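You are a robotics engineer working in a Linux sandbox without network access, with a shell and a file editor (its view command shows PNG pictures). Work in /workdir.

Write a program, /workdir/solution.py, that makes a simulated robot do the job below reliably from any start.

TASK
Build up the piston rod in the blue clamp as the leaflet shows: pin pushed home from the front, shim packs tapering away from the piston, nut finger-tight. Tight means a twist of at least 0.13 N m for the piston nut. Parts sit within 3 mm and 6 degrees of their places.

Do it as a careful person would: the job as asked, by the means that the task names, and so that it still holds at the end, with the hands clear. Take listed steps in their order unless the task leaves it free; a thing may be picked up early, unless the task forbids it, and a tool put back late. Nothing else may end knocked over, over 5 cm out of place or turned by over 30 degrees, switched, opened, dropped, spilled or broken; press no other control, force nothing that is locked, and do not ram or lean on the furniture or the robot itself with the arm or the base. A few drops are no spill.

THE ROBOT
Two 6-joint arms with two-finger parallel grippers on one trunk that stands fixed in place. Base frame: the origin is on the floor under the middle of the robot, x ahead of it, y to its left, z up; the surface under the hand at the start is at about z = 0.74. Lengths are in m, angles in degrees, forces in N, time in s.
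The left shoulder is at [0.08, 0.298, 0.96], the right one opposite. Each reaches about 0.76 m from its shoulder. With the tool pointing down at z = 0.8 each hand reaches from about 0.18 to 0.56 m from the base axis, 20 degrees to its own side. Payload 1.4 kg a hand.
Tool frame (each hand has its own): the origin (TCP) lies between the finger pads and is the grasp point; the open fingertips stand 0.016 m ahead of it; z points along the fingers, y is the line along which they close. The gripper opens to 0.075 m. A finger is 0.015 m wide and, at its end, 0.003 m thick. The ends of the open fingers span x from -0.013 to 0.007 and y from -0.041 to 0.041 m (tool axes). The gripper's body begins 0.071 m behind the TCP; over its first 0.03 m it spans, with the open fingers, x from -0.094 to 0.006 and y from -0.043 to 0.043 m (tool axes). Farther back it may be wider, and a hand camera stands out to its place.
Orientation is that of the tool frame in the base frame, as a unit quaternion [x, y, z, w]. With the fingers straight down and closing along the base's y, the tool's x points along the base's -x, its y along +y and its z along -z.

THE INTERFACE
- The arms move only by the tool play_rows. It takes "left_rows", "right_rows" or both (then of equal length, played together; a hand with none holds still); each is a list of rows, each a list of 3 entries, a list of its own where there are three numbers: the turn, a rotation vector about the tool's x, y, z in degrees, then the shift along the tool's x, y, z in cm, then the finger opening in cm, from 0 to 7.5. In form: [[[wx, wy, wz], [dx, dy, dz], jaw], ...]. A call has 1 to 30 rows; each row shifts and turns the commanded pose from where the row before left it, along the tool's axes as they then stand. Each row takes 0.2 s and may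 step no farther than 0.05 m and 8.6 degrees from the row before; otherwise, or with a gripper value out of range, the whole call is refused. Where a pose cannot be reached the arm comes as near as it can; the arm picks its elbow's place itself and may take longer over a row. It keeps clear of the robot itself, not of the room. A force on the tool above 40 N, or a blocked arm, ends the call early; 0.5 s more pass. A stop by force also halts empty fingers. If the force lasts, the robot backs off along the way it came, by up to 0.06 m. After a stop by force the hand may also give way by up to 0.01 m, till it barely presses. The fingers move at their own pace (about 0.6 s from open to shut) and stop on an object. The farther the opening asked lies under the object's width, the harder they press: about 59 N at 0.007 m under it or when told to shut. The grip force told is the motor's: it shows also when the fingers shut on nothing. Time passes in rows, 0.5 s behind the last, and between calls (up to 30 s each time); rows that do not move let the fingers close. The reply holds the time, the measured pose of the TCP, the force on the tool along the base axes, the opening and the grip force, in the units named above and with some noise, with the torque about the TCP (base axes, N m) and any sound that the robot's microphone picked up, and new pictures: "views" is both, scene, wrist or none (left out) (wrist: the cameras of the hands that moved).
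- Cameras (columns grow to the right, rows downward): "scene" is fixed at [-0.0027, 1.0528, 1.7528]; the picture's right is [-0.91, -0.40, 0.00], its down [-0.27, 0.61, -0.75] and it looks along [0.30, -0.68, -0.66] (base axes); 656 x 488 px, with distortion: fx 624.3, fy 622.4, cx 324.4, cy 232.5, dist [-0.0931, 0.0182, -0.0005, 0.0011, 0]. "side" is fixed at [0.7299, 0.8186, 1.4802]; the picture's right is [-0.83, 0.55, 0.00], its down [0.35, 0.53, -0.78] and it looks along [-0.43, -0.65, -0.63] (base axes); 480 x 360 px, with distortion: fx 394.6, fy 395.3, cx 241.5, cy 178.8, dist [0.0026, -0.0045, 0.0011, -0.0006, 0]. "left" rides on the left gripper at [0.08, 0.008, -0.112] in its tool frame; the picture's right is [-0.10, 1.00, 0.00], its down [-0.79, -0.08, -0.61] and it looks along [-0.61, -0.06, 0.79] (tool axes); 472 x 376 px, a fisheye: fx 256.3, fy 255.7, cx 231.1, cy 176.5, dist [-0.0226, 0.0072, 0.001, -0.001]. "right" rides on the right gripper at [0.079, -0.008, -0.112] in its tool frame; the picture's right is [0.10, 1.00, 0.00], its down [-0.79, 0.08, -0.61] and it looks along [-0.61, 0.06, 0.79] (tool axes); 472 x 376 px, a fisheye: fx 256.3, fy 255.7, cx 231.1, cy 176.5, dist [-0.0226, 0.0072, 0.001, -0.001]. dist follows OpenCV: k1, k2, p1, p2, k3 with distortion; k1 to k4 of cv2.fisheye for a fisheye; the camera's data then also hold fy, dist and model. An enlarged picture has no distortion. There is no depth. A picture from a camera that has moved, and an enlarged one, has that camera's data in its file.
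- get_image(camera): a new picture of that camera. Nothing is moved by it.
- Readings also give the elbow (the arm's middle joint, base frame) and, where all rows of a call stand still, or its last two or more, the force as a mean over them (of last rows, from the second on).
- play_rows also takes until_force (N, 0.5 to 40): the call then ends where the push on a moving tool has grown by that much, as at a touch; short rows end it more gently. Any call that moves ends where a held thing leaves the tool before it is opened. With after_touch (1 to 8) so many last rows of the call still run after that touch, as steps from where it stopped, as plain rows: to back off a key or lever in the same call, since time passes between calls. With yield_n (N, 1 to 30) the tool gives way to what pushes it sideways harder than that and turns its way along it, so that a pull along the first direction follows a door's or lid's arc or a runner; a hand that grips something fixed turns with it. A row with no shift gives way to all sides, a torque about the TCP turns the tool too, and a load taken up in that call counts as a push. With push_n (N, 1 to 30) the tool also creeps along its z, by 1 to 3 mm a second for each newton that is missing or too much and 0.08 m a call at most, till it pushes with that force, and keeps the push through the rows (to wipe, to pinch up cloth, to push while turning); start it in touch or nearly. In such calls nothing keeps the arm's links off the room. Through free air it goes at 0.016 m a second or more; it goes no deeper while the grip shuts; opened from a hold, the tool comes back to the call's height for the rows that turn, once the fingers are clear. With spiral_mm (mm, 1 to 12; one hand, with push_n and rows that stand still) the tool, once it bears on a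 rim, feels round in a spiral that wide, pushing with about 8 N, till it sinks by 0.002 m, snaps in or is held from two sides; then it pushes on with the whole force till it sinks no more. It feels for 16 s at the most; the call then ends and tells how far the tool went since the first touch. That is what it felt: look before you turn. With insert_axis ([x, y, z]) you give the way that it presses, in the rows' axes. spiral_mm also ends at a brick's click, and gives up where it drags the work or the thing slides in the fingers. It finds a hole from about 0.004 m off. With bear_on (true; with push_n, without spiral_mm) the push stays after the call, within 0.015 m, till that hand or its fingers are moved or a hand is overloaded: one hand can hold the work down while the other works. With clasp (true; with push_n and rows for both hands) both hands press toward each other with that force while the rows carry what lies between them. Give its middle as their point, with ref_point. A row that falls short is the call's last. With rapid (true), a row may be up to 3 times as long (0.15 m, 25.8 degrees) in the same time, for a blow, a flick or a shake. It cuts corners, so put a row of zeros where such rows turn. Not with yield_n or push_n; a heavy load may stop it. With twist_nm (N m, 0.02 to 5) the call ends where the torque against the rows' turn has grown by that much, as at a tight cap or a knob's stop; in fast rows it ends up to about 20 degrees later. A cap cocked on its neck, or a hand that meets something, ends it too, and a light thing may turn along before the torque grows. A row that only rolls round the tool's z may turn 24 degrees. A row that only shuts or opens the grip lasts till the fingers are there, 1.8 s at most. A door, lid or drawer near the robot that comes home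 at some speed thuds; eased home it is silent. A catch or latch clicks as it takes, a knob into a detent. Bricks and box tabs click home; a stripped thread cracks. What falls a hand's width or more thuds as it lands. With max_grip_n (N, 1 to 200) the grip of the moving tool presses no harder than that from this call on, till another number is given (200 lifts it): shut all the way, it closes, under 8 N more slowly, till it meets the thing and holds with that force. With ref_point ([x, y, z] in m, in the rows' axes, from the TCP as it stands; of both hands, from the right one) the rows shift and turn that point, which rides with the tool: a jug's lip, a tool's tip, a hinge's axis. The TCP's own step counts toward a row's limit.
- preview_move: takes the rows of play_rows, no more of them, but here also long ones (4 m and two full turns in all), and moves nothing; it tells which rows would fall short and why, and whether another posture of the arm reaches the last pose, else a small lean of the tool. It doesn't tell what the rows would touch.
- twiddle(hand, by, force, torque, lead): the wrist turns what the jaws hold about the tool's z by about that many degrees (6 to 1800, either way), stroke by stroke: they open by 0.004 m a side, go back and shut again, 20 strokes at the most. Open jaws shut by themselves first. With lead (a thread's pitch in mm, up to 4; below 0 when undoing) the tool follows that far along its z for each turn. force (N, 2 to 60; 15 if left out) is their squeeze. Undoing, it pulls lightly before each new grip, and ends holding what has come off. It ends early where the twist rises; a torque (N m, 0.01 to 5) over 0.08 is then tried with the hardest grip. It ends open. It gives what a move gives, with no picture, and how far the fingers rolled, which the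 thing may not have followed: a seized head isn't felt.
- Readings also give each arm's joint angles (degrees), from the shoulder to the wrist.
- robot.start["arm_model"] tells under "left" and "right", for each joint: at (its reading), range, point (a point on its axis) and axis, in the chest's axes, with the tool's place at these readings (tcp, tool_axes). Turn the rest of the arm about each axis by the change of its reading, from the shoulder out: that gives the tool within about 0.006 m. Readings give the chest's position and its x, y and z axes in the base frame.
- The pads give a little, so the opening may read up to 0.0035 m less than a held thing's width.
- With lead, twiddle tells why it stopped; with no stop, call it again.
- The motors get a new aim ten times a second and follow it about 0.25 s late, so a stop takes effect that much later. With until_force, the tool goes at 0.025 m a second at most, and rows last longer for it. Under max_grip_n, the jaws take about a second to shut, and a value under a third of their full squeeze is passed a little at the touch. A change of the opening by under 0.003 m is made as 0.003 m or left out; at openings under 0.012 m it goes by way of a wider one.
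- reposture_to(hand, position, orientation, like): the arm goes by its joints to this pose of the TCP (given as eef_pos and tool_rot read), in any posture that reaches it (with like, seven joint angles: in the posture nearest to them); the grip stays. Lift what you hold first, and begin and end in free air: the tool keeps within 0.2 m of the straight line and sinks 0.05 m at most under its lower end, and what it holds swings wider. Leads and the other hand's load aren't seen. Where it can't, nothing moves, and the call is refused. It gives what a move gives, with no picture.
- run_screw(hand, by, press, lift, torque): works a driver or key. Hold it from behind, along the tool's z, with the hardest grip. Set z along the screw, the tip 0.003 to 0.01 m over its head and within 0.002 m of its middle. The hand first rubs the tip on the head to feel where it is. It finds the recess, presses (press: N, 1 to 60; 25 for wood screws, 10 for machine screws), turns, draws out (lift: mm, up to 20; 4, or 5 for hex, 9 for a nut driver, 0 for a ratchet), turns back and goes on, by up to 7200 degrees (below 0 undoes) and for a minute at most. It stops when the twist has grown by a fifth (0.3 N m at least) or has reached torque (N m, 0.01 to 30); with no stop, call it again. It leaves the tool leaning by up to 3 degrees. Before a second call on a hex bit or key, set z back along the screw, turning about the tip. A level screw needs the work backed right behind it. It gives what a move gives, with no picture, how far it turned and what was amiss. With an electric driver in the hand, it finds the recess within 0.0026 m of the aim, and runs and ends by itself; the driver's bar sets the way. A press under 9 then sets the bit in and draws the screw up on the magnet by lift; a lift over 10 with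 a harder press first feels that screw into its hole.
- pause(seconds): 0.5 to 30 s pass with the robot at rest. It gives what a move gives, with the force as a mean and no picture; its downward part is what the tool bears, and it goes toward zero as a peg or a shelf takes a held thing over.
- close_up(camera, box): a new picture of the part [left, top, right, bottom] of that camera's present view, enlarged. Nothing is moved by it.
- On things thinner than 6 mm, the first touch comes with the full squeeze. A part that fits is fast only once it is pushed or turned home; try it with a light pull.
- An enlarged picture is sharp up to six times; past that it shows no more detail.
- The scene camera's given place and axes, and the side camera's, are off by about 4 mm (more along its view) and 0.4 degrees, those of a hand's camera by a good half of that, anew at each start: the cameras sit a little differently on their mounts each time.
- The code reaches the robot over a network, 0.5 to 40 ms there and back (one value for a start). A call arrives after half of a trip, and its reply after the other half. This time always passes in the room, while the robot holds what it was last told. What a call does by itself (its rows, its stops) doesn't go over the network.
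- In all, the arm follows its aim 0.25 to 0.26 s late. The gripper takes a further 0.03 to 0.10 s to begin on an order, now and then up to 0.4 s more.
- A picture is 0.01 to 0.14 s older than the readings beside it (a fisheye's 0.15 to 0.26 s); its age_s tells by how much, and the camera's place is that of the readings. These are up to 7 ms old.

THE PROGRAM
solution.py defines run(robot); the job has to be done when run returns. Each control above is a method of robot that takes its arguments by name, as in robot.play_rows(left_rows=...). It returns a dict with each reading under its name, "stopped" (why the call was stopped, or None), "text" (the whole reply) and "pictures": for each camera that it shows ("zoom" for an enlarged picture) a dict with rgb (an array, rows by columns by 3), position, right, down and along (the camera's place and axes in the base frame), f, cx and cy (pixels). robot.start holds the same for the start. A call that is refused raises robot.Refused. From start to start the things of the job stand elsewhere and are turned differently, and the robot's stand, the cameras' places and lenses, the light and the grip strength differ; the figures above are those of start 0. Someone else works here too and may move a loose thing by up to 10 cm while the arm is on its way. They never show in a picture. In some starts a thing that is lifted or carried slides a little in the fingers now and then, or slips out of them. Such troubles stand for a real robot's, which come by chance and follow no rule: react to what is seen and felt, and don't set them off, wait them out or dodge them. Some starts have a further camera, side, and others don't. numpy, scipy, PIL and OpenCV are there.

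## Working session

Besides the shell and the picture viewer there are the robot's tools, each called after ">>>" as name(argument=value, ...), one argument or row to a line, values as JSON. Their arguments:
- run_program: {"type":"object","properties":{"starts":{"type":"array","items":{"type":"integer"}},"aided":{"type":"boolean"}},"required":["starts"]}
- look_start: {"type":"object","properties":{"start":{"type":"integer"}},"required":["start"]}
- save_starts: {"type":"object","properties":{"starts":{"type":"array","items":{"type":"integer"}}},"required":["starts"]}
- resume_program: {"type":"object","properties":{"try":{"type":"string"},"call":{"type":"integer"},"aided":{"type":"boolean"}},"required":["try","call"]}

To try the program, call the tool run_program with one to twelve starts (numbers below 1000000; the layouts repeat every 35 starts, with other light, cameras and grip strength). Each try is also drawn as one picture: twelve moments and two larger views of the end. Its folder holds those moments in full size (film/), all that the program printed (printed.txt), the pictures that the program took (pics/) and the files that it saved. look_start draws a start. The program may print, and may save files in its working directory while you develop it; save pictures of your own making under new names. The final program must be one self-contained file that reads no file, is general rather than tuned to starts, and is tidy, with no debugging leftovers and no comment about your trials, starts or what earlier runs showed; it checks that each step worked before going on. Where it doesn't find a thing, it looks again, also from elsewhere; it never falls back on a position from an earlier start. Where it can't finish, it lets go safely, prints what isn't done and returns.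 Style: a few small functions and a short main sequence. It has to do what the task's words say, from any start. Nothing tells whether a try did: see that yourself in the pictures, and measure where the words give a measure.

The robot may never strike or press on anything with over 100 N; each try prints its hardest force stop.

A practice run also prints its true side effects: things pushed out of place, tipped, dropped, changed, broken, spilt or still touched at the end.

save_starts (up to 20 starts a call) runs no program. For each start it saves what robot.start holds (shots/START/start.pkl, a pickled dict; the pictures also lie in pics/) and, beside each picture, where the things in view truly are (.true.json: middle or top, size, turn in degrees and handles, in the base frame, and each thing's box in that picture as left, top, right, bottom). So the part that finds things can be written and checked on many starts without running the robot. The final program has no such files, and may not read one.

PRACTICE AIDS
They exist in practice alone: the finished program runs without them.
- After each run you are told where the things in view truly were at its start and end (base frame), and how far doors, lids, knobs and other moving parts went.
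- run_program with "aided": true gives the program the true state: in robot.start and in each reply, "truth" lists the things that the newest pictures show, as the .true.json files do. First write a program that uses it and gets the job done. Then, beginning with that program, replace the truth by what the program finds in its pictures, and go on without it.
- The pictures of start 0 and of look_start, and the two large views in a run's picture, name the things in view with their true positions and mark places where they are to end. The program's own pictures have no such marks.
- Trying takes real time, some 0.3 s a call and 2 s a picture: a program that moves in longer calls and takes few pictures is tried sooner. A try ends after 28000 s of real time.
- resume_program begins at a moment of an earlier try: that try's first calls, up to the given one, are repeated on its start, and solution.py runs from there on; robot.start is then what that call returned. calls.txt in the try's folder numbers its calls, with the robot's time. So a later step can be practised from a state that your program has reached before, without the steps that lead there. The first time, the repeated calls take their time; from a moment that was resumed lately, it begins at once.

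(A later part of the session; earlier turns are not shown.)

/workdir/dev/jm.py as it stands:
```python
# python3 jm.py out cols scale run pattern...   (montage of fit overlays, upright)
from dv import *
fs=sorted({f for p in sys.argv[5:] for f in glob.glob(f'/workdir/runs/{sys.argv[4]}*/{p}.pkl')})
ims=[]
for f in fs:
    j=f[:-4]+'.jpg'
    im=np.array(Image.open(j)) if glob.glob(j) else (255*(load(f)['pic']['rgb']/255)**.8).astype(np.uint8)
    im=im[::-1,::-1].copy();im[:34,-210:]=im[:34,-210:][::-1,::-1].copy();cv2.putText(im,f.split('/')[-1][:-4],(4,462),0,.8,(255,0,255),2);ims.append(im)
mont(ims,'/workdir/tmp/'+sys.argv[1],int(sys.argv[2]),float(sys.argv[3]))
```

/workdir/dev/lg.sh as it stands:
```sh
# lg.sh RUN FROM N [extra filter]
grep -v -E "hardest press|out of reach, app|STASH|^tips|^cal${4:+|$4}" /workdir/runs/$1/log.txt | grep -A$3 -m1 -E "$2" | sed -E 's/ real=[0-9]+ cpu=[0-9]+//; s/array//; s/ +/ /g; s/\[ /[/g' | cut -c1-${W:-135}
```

View /workdir/tmp/a.jpg

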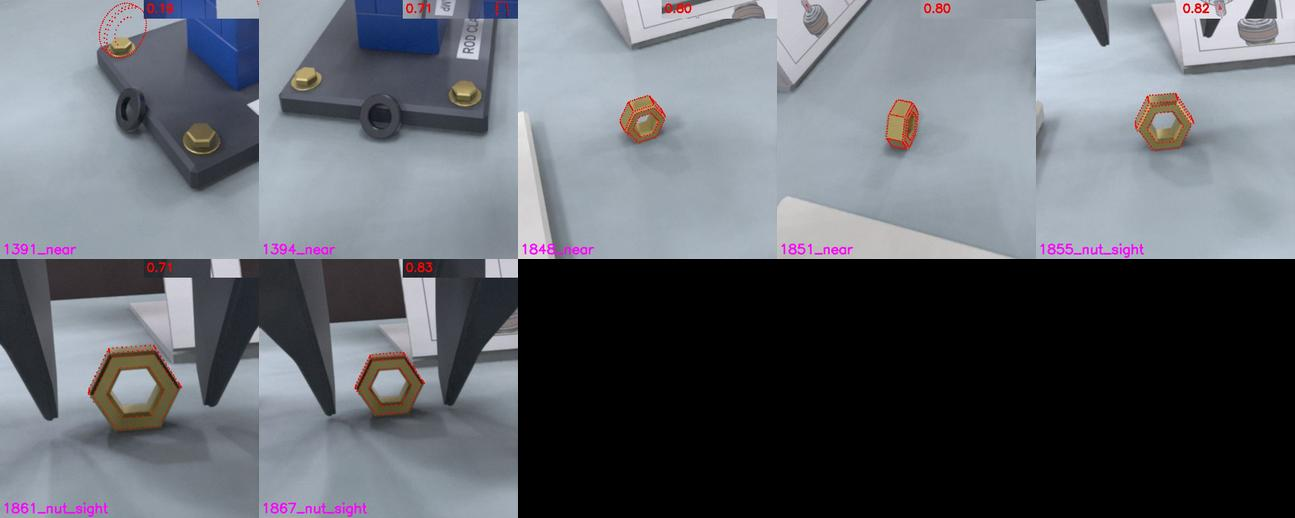

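```bash
cd /workdir; W=125 bash dev/lg.sh 041_start51 '== spring collar 0' 75 ' look|seek w.*score 0.[0-4]'; cd dev; python3 jm.py a.jpg 5 .55 041_start51 '06[89]?_springc*' '0700_*' '10[23]?_springc*' '109?_springc*' '1100*' '11[78]?_springc*' 
```

```text
== spring collar 0 #676 t=678
 drag left [-0. 83. 50. -15. 4. 88.] [0.7706 0.3499 0.7596] [-0.0798 -0.006 -0. ]
 sight [0.6 3. 0.8][0.3 -0.3 2.1] 0.9 col 0.9
 pressed #693 err [0.7 0.2 -2. ] rot [-0.2 -1.7 -0.3] F [-1.7 0.6 1.3] w 0.0 34.5
 dragged #694 err [-1.4 2. -10.4] rot [-0. -0.5 -0.3] F [1. 0.2 -0.1] w 0.0 34.2
 sight [-4.4 -1.2 -17.3][3.9 0.8 -0.8] 0.09 col 2.1
 plan left lean 45 45 [5. 72. 51. 12. 0. 0.] [-24. 24. 81. 30. 0. 0.] [0.7057 0.3507 0.759 ] [0.5356 0.0858 0.9947]
 sight [4.2 3.8 8.6][0.5 -1. -0.5] 0.04 col 1.9
TROUBLE it is no longer where it was #700 t=708
== spring collar 1 #700 t=708
survey #748 t=752 missing [] {}
survey #829 t=891 missing [] {}
 seat [-0.8 -2.2 -1. ][-0.4 0.8 -0.1] 0.26
TROUBLE it was not found #868 t=987
== spring collar 2 #868 t=987
survey #916 t=1030 missing [] {}
survey #1004 t=1188 missing [] {}
 seek w 0.08 [0.1351 0.4985 0.75 ] 2 score -0.60 (([0.1472, 0.4996, 0.7578]), 'tilt 75') #1030 t=1257
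 seek w 0.08 [0.7393 -0.103 0.75 ] 1 score 0.73 (([0.7107, -0.1096, 0.7758]), 'tilt 40') #1034 t=1268
 move spring collar right lean 57 45 [20. 70. 57. -2. -16. 11.] [41. 35. 128. -27. 3. -3.] [0.703 -0.1096 0.7832] [0.3864 -0.
 sight [16.1 4.4 -0.8][-0.6 1. -0.1] 0.37 col 0.8
TROUBLE it is no longer where it was #1038 t=1282
== spring collar 3 #1038 t=1282
survey #1086 t=1327 missing [] {}
 seek w 0.00 [0.7107 -0.1096 0.7758] 1 score 0.72 (([0.7152, -0.1085, 0.7728]), 'tilt 41') #1096 t=1359
 move spring collar right lean 57 45 [20. 72. 54. -1. -16. 11.] [41. 35. 128. -27. 3. -3.] [0.7074 -0.1085 0.7802] [0.3864 -0
 sight [11.5 4. -1. ][-0.6 1.4 1.8] 0.36 col 1.0
TROUBLE it is no longer where it was #1100 t=1374
== spring collar 4 #1100 t=1374
survey #1148 t=1419 missing [] {}
 seek w 0.00 [0.7152 -0.1085 0.7728] 1 score 0.68 (([0.7156, -0.1089, 0.7725]), 'tilt 41') #1159 t=1464
 move spring collar right lean 57 45 [20. 72. 54. -1. -16. 11.] [41. 35. 128. -27. 3. -3.] [0.7079 -0.1089 0.7799] [0.3864 -0
 sight [11. 4. -1.4][-0.8 1.4 0.6] 0.35 col 0.7
TROUBLE it is no longer where it was #1187 t=1533
== spring collar 5 #1187 t=1533
survey #1235 t=1577 missing [] {}
 seek w 0.00 [0.7156 -0.1089 0.7725] 1 score 0.56 (([0.7239, -0.1185, 0.7786]), 'tilt 85') #1244 t=1605
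 seek w 0.08 [0.7441 0.2838 0.75 ] 1 score 0.55 (([0.7364, 0.294 , 0.7609]), 'tilt 89') #1248 t=1615
 seek w 0.07 [0.7381 -0.0059 0.75 ] 1 score 0.72 (([0.7324, -0.0048, 0.7605]), 'tilt 41') #1266 t=1655
 drag right [19. 81. 52. -21. 4. 88.] [0.7193 -0.0116 0.782 ] [-0.0476 -0.0643 -0. ]
 sight [-1.7 6.9 -0.9][0.1 -5.4 -0.1] 0.51 col 1.1
TROUBLE it is no longer where it was #1270 t=1670
== spring collar 6 #1270 t=1670
survey #1318 t=1714 missing [] {}
 seek w 0.00 [0.7324 -0.0048 0.7605] 1 score 0.73 (([0.7352, -0.0015, 0.7568]), 'tilt 42') #1328 t=1747
 drag right [19. 80. 51. -13. 4. 88.] [0.715 -0.0115 0.7796] [-0.0733 -0.0321 -0. ]
 sight [-6.8 4.5 0.2][0.3 -4.9 0.3] 0.5 col 0.9
TROUBLE it is no longer where it was #1332 t=1763
== spring collar 7 #1332 t=1763
survey #1380 t=1808 missing [] {}
 seek w 0.00 [0.7352 -0.0015 0.7568] 1 score 0.74 (([0.7315, -0.0042, 0.7616]), 'tilt 41') #1389 t=1837
 drag right [19. 81. 53. -21. 4. 88.] [0.7184 -0.011 0.783 ] [-0.0475 -0.0644 -0. ]
 sight [-0.5 6.2 -1.2][0.2 -5.6 -1.8] 0.51 col 1.1
TROUBLE it is no longer where it was #1393 t=1850
== spring collar 8 #1393 t=1850
survey #1441 t=1895 missing [] {}
 seek w 0.07 [0.7345 0.071 0.75 ] 1 score 0.58 (([0.7313, 0.0809, 0.7529]), 'tilt 47') #1461 t=1957
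TROUBLE it lies out of reach #1469 t=1981
== spring collar 9 #1469 t=1981
survey #1516 t=2025 missing [] {}
survey #1586 t=2135 missing [] {}
 seek w 0.09 [0.1711 0.1227 0.75 ] 2 score -0.05 (([0.1643, 0.1339, 0.792 ]), 'tilt 0') #1592 t=2161
 seat [-1. -1.8 0.9][0.1 0.3 0.4] 0.38
TROUBLE it was not found #1623 t=2230
FAILED spring collar: it was not found #1623 t=2230
== stop plate 0 #1623 t=2230
 plan right lean 50 50 [-1. 37. 123. -29. 10. -8.] [38. 43. 56. 31. -0. 0.] [0.531 -0.28 0.7732] [0.5361 0.0775 0.9891]
 sight [1.9 -0. -2.7][-0.5 -0.4 -0.1] 0.95 col 1.0
 sight [-0.3 0.4 -0.2][-0. -0.1 0.1] 0.96 col 1.8
 grip #1635 err [0.9 -0. 0.4] rot [-0.2 -0.1 0.1] F [-0.4 0.6 0.7] w 0.0289 21.0
 !#1639 play_rows {} STOP stopped in row 11 (right hand): the held thing left the tool; the commanded pose is now the measure
TROUBLE it slipped out of the fingers #1639 t=2253
== stop plate 1 #1639 t=2253
survey #1687 t=2297 missing [] {}
 seek w 0.77 [0.5797 -0.2655 0.75 ] 2 score 0.94 (([0.5847, -0.2649, 0.7489]), 'tilt 0') #1693 t=2315
 move stop plate right lean 30 30 [6. 53. 79. 22. -16. 29.] [42. 38. 111. 1. 2. -3.] [0.5816 -0.2633 0.7665] [0.3882 -0.0009 
```

View /workdir/tmp/a.jpg

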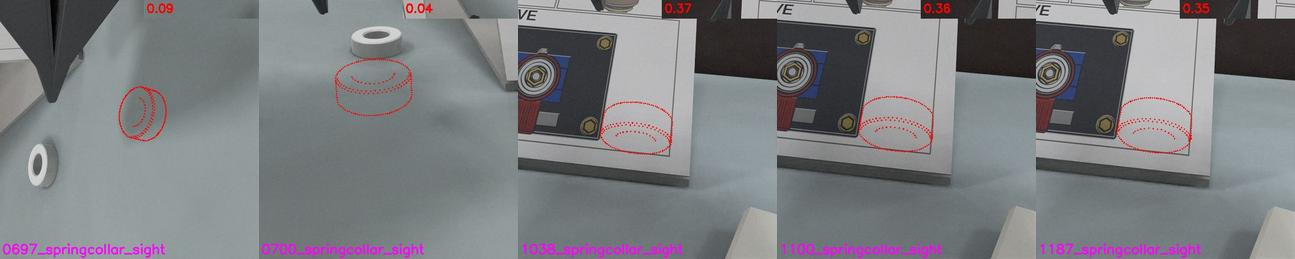

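```bash
cd /workdir; wc -l dev/src/*.py
```

```text
  115 dev/src/a_core.py
  239 dev/src/b_see.py
   73 dev/src/c_shapes.py
  342 dev/src/d_arm.py
  245 dev/src/e_parts.py
  104 dev/src/f_find.py
  154 dev/src/g_bench.py
  242 dev/src/h_take.py
  132 dev/src/i_fit.py
   92 dev/src/j_nut.py
   24 dev/src/k_main.py
 1762 total
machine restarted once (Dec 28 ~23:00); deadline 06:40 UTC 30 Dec
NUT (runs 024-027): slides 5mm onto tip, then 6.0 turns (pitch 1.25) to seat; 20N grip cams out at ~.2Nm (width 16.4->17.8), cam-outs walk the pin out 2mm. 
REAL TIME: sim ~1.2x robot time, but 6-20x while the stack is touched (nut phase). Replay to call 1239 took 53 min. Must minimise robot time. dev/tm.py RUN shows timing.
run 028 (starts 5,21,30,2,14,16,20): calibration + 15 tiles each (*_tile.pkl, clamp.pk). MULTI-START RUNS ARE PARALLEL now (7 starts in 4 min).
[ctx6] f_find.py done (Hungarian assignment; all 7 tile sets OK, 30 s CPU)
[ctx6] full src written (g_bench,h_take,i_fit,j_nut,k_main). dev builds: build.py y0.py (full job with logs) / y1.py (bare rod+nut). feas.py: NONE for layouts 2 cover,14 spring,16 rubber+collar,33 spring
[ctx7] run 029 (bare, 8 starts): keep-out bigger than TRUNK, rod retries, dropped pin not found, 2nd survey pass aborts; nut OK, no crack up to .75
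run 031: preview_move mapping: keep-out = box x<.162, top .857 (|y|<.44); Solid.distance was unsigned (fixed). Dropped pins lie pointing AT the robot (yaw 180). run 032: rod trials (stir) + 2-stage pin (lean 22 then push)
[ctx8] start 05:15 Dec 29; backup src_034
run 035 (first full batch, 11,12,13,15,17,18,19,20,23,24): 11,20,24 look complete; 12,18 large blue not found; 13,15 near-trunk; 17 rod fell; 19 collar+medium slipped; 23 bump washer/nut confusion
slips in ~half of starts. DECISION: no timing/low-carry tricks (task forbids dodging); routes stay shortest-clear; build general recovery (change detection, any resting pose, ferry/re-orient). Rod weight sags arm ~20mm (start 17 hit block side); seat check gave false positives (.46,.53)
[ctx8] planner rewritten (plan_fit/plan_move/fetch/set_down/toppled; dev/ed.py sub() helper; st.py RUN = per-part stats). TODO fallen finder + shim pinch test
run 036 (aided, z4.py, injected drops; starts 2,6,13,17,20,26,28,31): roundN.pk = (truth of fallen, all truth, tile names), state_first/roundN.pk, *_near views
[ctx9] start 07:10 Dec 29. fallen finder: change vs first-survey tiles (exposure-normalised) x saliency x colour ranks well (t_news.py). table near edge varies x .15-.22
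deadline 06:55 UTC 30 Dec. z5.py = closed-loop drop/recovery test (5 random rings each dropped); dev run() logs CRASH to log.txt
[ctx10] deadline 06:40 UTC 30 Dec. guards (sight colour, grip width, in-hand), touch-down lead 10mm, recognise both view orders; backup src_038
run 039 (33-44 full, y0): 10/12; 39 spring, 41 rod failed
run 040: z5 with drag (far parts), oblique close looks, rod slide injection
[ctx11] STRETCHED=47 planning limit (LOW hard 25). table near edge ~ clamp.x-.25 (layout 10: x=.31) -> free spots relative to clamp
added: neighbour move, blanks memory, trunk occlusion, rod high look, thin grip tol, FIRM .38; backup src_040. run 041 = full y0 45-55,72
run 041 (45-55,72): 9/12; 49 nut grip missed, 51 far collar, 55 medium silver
```

```bash
cd /workdir/dev/src; cat a_core.py b_see.py
```

```text
"""Builds up the valved piston rod in the blue clamp."""
import functools
import itertools

import cv2
import numpy as np
from scipy.optimize import least_squares, linear_sum_assignment
from scipy.spatial.transform import Rotation

TABLE = 0.74
EX, EY, UP = np.eye(3)
norm = np.linalg.norm


class Trouble(Exception):
    """A step could not be done."""


# ---------------------------------------------------------------- geometry

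def unit(v):
    return v / norm(v, axis=-1, keepdims=True)


def turn(vector):
    """Rotation matrix of a rotation vector in degrees."""
    return cv2.Rodrigues(np.radians(np.asarray(vector, float)))[0]


def turn_of(R):
    """Rotation vector, in degrees, of a rotation matrix."""
    sine = np.array([R[2, 1] - R[1, 2], R[0, 2] - R[2, 0], R[1, 0] - R[0, 1]]) / 2
    return np.degrees(sine / (norm(sine) + 1e-15) * np.arctan2(norm(sine), (np.trace(R) - 1) / 2))


def bearing(v):
    return np.degrees(np.arctan2(v[1], v[0]))


def angle_gap(a, b):
    return abs((a - b + 180) % 360 - 180)


def elevation(v):
    return np.degrees(np.arctan2(v[2], norm(v[:2])))


def level(p, z):
    return np.array([p[0], p[1], z])


class Pose:
    """A rigid placement; calling it maps points, @ chains placements."""

    def __init__(self, p=(0, 0, 0), R=np.eye(3)):
        self.p, self.R = np.array(p, float), R

    def __call__(self, points):
        return np.asarray(points, float) @ self.R.T + self.p

    def __matmul__(self, other):
        return Pose(self(other.p), self.R @ other.R)

    def __add__(self, shift):
        return Pose(self.p + shift, self.R)

    @property
    def inv(self):
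        return Pose(-self.R.T @ self.p, self.R.T)


def attitude(heading, lean, bank=0):
    """Fingers leaning from straight down toward a heading, hand camera underneath."""
    return turn(UP * heading) @ turn(EX * bank) @ turn(EY * -lean) @ np.diag([-1.0, 1, -1])


# -------------------------------------------------------------- kinematics

UPPER, FORE, WRIST, HAND, OFFSET, BEND = 0.264, 0.2522, 0.074, 0.1663, 0.044, 13.77
LOW, HIGH = np.array([[-140, -85, 25, -85, -85, -114], [140, 115, 172, 85, 85, 114]])
STRETCHED = 47


def joints_for(root, tool):
    w = tool([-OFFSET, 0, -HAND]) - root
    back = turn(UP * -bearing(w))
    (u, _, v), (x, _, z) = back @ w, (back @ tool.R).T
    pitch = np.arctan2(z[0], -z[2])
    x0 = np.array([-np.cos(pitch), 0, -np.sin(pitch)])
    u, v = u - 0.02 - WRIST * np.sin(pitch), v + WRIST * np.cos(pitch)
    d = np.hypot(u, v)
    elbow, rise = np.degrees(np.arccos(np.clip(
        [(UPPER ** 2 + FORE ** 2 - d * d) / (2 * UPPER * FORE),
         (UPPER ** 2 + d * d - FORE ** 2) / (2 * UPPER * d)], -1, 1)))
    rise += bearing((u, v))
    return np.array([bearing(w), 90 - rise, 180 + BEND - elbow,
                     rise + elbow - 90 - BEND - np.degrees(pitch),
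                     np.degrees(np.arcsin(z[1])), bearing((x @ x0, x @ np.cross(z, x0)))])


def chain(root, q):
    """The tool's pose, and the shoulder, elbow and the two wrist points."""
    upper, fore, pitch, swing, roll = np.radians(
        [90 - q[1], 90 + BEND - q[1] - q[2], 180 - q[1] - q[2] - q[3], q[4], q[5]])
    base = Pose(root, turn(UP * q[0]))
    points = base(np.cumsum([[0.02, 0, 0], [UPPER * np.cos(upper), 0, UPPER * np.sin(upper)],
                             [FORE * np.cos(fore), 0, FORE * np.sin(fore)],
                             [WRIST * np.sin(pitch), 0, -WRIST * np.cos(pitch)]], 0))
    s, c = np.sin(pitch), np.cos(pitch)
    z = np.array([s * np.cos(swing), np.sin(swing), -c * np.cos(swing)])
    x0, y0 = np.array([-c, 0, -s]), np.array([-s * np.sin(swing), np.cos(swing), c * np.sin(swing)])
    R = base.R @ np.array([x0 * np.cos(roll) + y0 * np.sin(roll), y0 * np.cos(roll) - x0 * np.sin(roll), z]).T
    return Pose(points[3] + R @ [OFFSET, 0, HAND], R), points


# ------------------------------------------------------------------ vision

def camera_pose(picture):
    u, _, v = np.linalg.svd(np.array([picture["right"], picture["down"], picture["along"]]).T)
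    return Pose(picture["position"], u @ v)


class View:
    """A picture with its lens and the place that it was taken from."""

    def __init__(self, picture, pose=None):
        self.lens, self.rgb, self.pose = picture, picture["rgb"], pose or camera_pose(picture)
        self.soft = cv2.GaussianBlur(np.sqrt(self.rgb.astype(np.float32) + 4), (0, 0), 0.9)
        self.clear = np.pad(np.ones(np.array(self.rgb.shape[:2]) - 8, np.uint8), 4)

    def project(self, points):
        lens, c = self.lens, self.pose.inv(points)
        xy = c[..., :2] / np.maximum(c[..., 2:], 1e-3)
        r, k = norm(xy, axis=-1, keepdims=True) + 1e-9, lens.get("dist")
        if lens.get("model") == "fisheye":
            t = np.arctan(r)
            xy = xy * t * np.polyval([*k[::-1], 1], t * t) / r
        elif k is not None:
            xy = xy * np.polyval([k[1], k[0], 1], np.minimum(r, 1) ** 2)
        return xy * [lens["f"], lens.get("fy", lens["f"])] + [lens["cx"], lens["cy"]]

    def on_plane(self, pixel, z):
        """Where a pixel of an enlarged picture meets a level plane."""
        ray = self.pose.R @ [pixel[0] - self.lens["cx"], pixel[1] - self.lens["cy"], self.lens["f"]]
        return self.pose.p + ray * (z - self.pose.p[2]) / ray[2]

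    def hide(self, corners):
        """Notes that a convex thing is in the way."""
        if len(corners):
            hull = cv2.convexHull(self.project(corners).astype(np.int32))
            cv2.polylines(cv2.fillConvexPoly(self.clear, hull, 0), [hull], True, 0, 7)

    def inside(self, pixels):
        return sample(self.clear, pixels) > 0

    def colours(self, points):
        return sample(self.rgb, self.project(points)).astype(np.float32)


def sample(image, pixels):
    grid = pixels.reshape(-1, pixels.shape[-2], 2).astype(np.float32)
    values = cv2.remap(image, grid, None, cv2.INTER_LINEAR, borderMode=cv2.BORDER_REPLICATE)
    return values.reshape(*pixels.shape[:-1], *image.shape[2:])


# Outlines are arrays of rows [point, tangent].

def line(a, b, n=10):
    a, b = np.array(a, float), np.array(b, float)
    return np.hstack([a + (b - a) * np.linspace(0.08, 0.92, n)[:, None], np.tile(unit(b - a), (n, 1))])


def circle(centre, radius, n=32, axes=(EX, EY)):
    a = (np.arange(n)[:, None] + 0.5) * 2 * np.pi / n
    return np.hstack([centre + radius * (np.cos(a) * axes[0] + np.sin(a) * axes[1]),
                      np.cos(a) * axes[1] - np.sin(a) * axes[0]])


def polygon(corners, z, n=10):
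    return np.vstack([line(level(a, z), level(b, z), n) for a, b in zip(corners, np.roll(corners, 1, 0))])


def oblong(a, b):
    return np.array([[a, b], [-a, b], [-a, -b], [a, -b]])


def prism(corners, low, high, eye, n=10):
    """The visible edges of an upright prism with anticlockwise corners."""
    ahead = np.roll(corners, -1, 0)
    seen = ((ahead - corners)[:, ::-1] * [1, -1] * (eye[:2] - corners)).sum(1) > 0
    edges = [polygon(corners, high, n)]
    edges += [line(level(a, low), level(b, low), n) for a, b in zip(corners[seen], ahead[seen])]
    edges += [line(level(a, low), level(a, high), n) for a in corners[seen | np.roll(seen, 1)]]
    return np.vstack(edges)


def turned(*profile, sides=48):
    """The corners of a solid that is turned about z, from pairs of diameter and height in mm."""
    return np.vstack([circle(UP * z / 1000, d / 2000, sides)[:, :3] for d, z in profile])


def puck(diameter, low, high, bevel=0.6, sides=48):
    inner = diameter - 2 * bevel
    return turned((inner, low), (diameter, low + bevel), (diameter, high - bevel), (inner, high), sides=sides)


def silhouette(pieces, eye, step=0.0008):
    """The outline of convex pieces taken together, each given by its corners."""
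    axes = np.linalg.svd([np.vstack(pieces).mean(0) - eye])[2]

    def flat(points):
        seen = (points - eye) @ axes.T
        return (seen[:, 1:] / seen[:, :1] * norm(eye)).astype(np.float32)

    loops = [piece[cv2.convexHull(flat(piece), returnPoints=False)[:, 0]] for piece in pieces]
    outlines = []
    for loop in loops:
        closed = np.vstack([loop, loop[:1]])
        run = np.r_[0, np.cumsum(norm(np.diff(flat(closed), axis=0), axis=1))]
        marks = np.arange(step / 2, run[-1], step)
        points = np.array([np.interp(marks, run, axis) for axis in closed.T]).T
        others = [flat(other) for other in loops if other is not loop]
        free = [all(cv2.pointPolygonTest(other, spot, False) < 0 for other in others) for spot in flat(points).tolist()]
        outlines.append(np.hstack([points, unit(np.diff(closed, axis=0))[np.searchsorted(run, marks) - 1]])[free])
    return np.vstack(outlines)


def near_arcs(rims, eye):
    """The near halves of circles about z, from pairs of diameter and height in mm."""
    arcs = np.vstack([circle(UP * z / 1000, d / 2000, int(2 * d)) for d, z in rims])
    return arcs[unit(arcs[:, :2]) @ unit(eye[:2]) > 0.1]


def wire(path, radius, eye):
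    """The outline of a round wire that runs along a path."""
    along, sight = unit(np.gradient(path, axis=0)), unit(path - eye)
    aside = unit(np.cross(along, sight)) * radius
    outline = np.vstack([np.hstack([path + aside, along]), np.hstack([path - aside, along])])
    rays, gaps = unit(outline[:, :3] - eye), path - outline[:, None, :3]
    depth = np.einsum("ijk,ik->ij", gaps, rays)
    return outline[~((depth < 0.001) & ((gaps ** 2).sum(2) - depth ** 2 < (0.93 * radius) ** 2)).any(1)]


def unhidden(outline, eye, corner, opposite):
    """The part of an outline that a box does not hide."""
    start, way = outline[:, :3], eye - outline[:, :3] + 1e-12
    a, b = (np.array(corner) + 4e-4 - start) / way, (np.array(opposite) - 4e-4 - start) / way
    return outline[np.maximum(np.minimum(a, b).max(1), 0) > np.maximum(a, b).min(1)]


def traced(view, shape, pose):
    """The points of a shape's outline, their pixels and their normals in the picture."""
    outline = shape(pose.inv(view.pose.p))
    points = pose(outline[:, :3])
    pixels = view.project(points)
    normals = unit(view.project(points + 1e-4 * outline[:, 3:] @ pose.R.T) - pixels + 1e-9)[:, ::-1] * [1, -1]
    keep = view.inside(pixels)
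    return points[keep], pixels[keep], normals[keep]


def rarity(normals):
    """Weights that give the few edges of one direction as much say as the many of another."""
    weights = (normals @ np.linalg.inv(normals.T @ normals / len(normals) + 0.03 * np.eye(2)) * normals).sum(1)
    return weights / weights.mean()


def contrast(view, pixels, normals):
    return norm(sample(view.soft, pixels + normals) - sample(view.soft, pixels - normals), axis=-1)


def slants(image, blur):
    """The direction of the edges at each pixel, as cosine and sine of twice its angle."""
    gy, gx = np.gradient(image, axis=(0, 1))
    slant = cv2.GaussianBlur(np.stack([gx * gx - gy * gy, 2 * gx * gy, gx * gx + gy * gy], 2).sum(3), (0, 0), blur)
    return slant[..., :2] / (slant[..., 2:] + 0.008 / blur)


def search(view, shape, poses, reach):
    """Of these poses, shifted across the view by up to reach, the one that lies best on edges."""
    scale = view.lens["f"] / view.pose.inv(poses[len(poses) // 2].p)[2]
    step = max(1.2, reach * scale / 18)
    shifts = np.mgrid[-18:19, -18:19].reshape(2, -1).T * step
    shifts = shifts[norm(shifts, axis=1) <= reach * scale]
    slant, best = slants(view.soft, step / 2.5), (-np.inf, poses[0])
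    for pose in poses:
        points, pixels, normals = traced(view, shape, pose)
        if len(points) >= 12:
            (x, y), found = (normals * np.sqrt(rarity(normals))[:, None]).T, sample(slant, pixels + shifts[:, None])
            scores = (found[..., 0] @ (x * x - y * y) + found[..., 1] @ (2 * x * y)) / len(points)
            if scores.max() > best[0]:
                across = shifts[scores.argmax()] * view.pose.inv(points.mean(0))[2] / view.lens["f"]
                best = scores.max(), pose + view.pose.R[:, :2] @ across
    return best[1]


def fit(view, shape, pose, spread, reach=5.0, prior=None):
    """Moves a shape onto the picture's edges. spread is the doubt about its turn (degrees) and
    its place (m) along its own axes. Gives the pose and the share of the outline that was met."""
    prior, share, stiff = prior or pose, 0.0, np.diag(1.0 / np.square(spread))
    for window in np.geomspace(reach, 1.6, 7):
        points, pixels, normals = traced(view, shape, pose)
        if len(points) < 12:
            return pose, 0.0
        steps = np.arange(-np.ceil(window) - 2, np.ceil(window) + 2.1, 0.5)
        edge = contrast(view, pixels[:, None] + steps[:, None] * normals[:, None], normals[:, None] * 0.7)
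        left, middle, right = edge[:, :-2], edge[:, 1:-1], edge[:, 2:]
        merit = (middle > left) * (middle >= right) * np.sqrt(middle) * np.exp(-0.5 * (steps[1:-1] / window) ** 2)
        at = np.arange(len(points)), merit.argmax(1)
        gap = steps[1:-1][at[1]] + 0.25 * (left - right)[at] / np.minimum((left - 2 * middle + right)[at], -1e-6)
        trust, weight = np.clip((middle[at] - 0.12) / 0.4, 0, 1) * (merit[at] > 0), rarity(normals)
        moves = [np.cross(axis, points - pose.p) * np.pi / 180 for axis in pose.R.T] + list(pose.R.T)
        J = np.array([((view.project(points + 1e-5 * m) - pixels) * normals).sum(1) * 1e5 for m in moves]).T
        home, x = prior.inv @ pose, np.zeros(6)
        for _ in range(5):
            weighted = J.T * (weight * trust / (1 + ((gap - J @ x) / (0.4 * window)) ** 2) ** 2)
            x = np.linalg.solve(weighted @ J + stiff, weighted @ gap - stiff @ np.r_[turn_of(home.R), home.p])
        pose = pose @ Pose(x[3:], turn(x[:3]))
        share = np.mean(weight * (trust > 0.3) * (abs(gap - J @ x) < 1.3))
    return pose, share


def locate(view, shape, guess, spread, angles=(0,), axis=UP):
    """Finds a shape near a guess, whose doubt is spread, trying it at some angles about an axis of its own.
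    Gives its pose and the share of its outline that was met."""
    toward = unit(guess.p - view.pose.p)
    deep = 2.5 * norm(toward @ guess.R * spread[3:])
    pose = search(view, shape, [Pose(guess.p + toward * step, guess.R @ turn(axis * angle)) for angle in angles
                                for step in np.linspace(-deep, deep, 2 * int(deep / 0.005) + 3)], 2.5 * max(spread[3:]))
    prior = Pose(guess.p, pose.R)
    pose = fit(view, shape, pose, spread, 4, prior)[0]
    pose = search(view, shape, [Pose(pose.p + toward * step, turn(view.pose.R[:, 0] * nod) @ pose.R)
                                for step in np.linspace(-0.009, 0.009, 13) for nod in (-1.2, 0, 1.2)], 0.0015)
    return fit(view, shape, pose, spread, 2.5, prior)


def blob(mask):
    """The middle and the area of a mask's largest patch."""
    count, _, stats, middles = cv2.connectedComponentsWithStats(mask.astype(np.uint8))
    k = 1 + stats[1:, 4].argmax() if count > 1 else 0
    return middles[k], stats[k, 4] * (count > 1)


def is_blue(rgb):
    r, g, b = np.moveaxis(rgb.astype(float), -1, 0)
    return (b > 1.55 * r + 6) & (b > 1.3 * g + 4)


def unlikeness(rgb, colour):
    """How far colours lie from a given one; 1 is about what lighting accounts for."""
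    r, g, b = np.moveaxis(np.log((rgb + 10.0) / (np.array(colour) + 10.0)), -1, 0)
    tint = 0.1 + 0.12 * np.ptp(np.log(colour))
    return np.sqrt(((r + g + b) / 1.1) ** 2 + ((r - g) / tint) ** 2 + ((b - g) / tint) ** 2)
```

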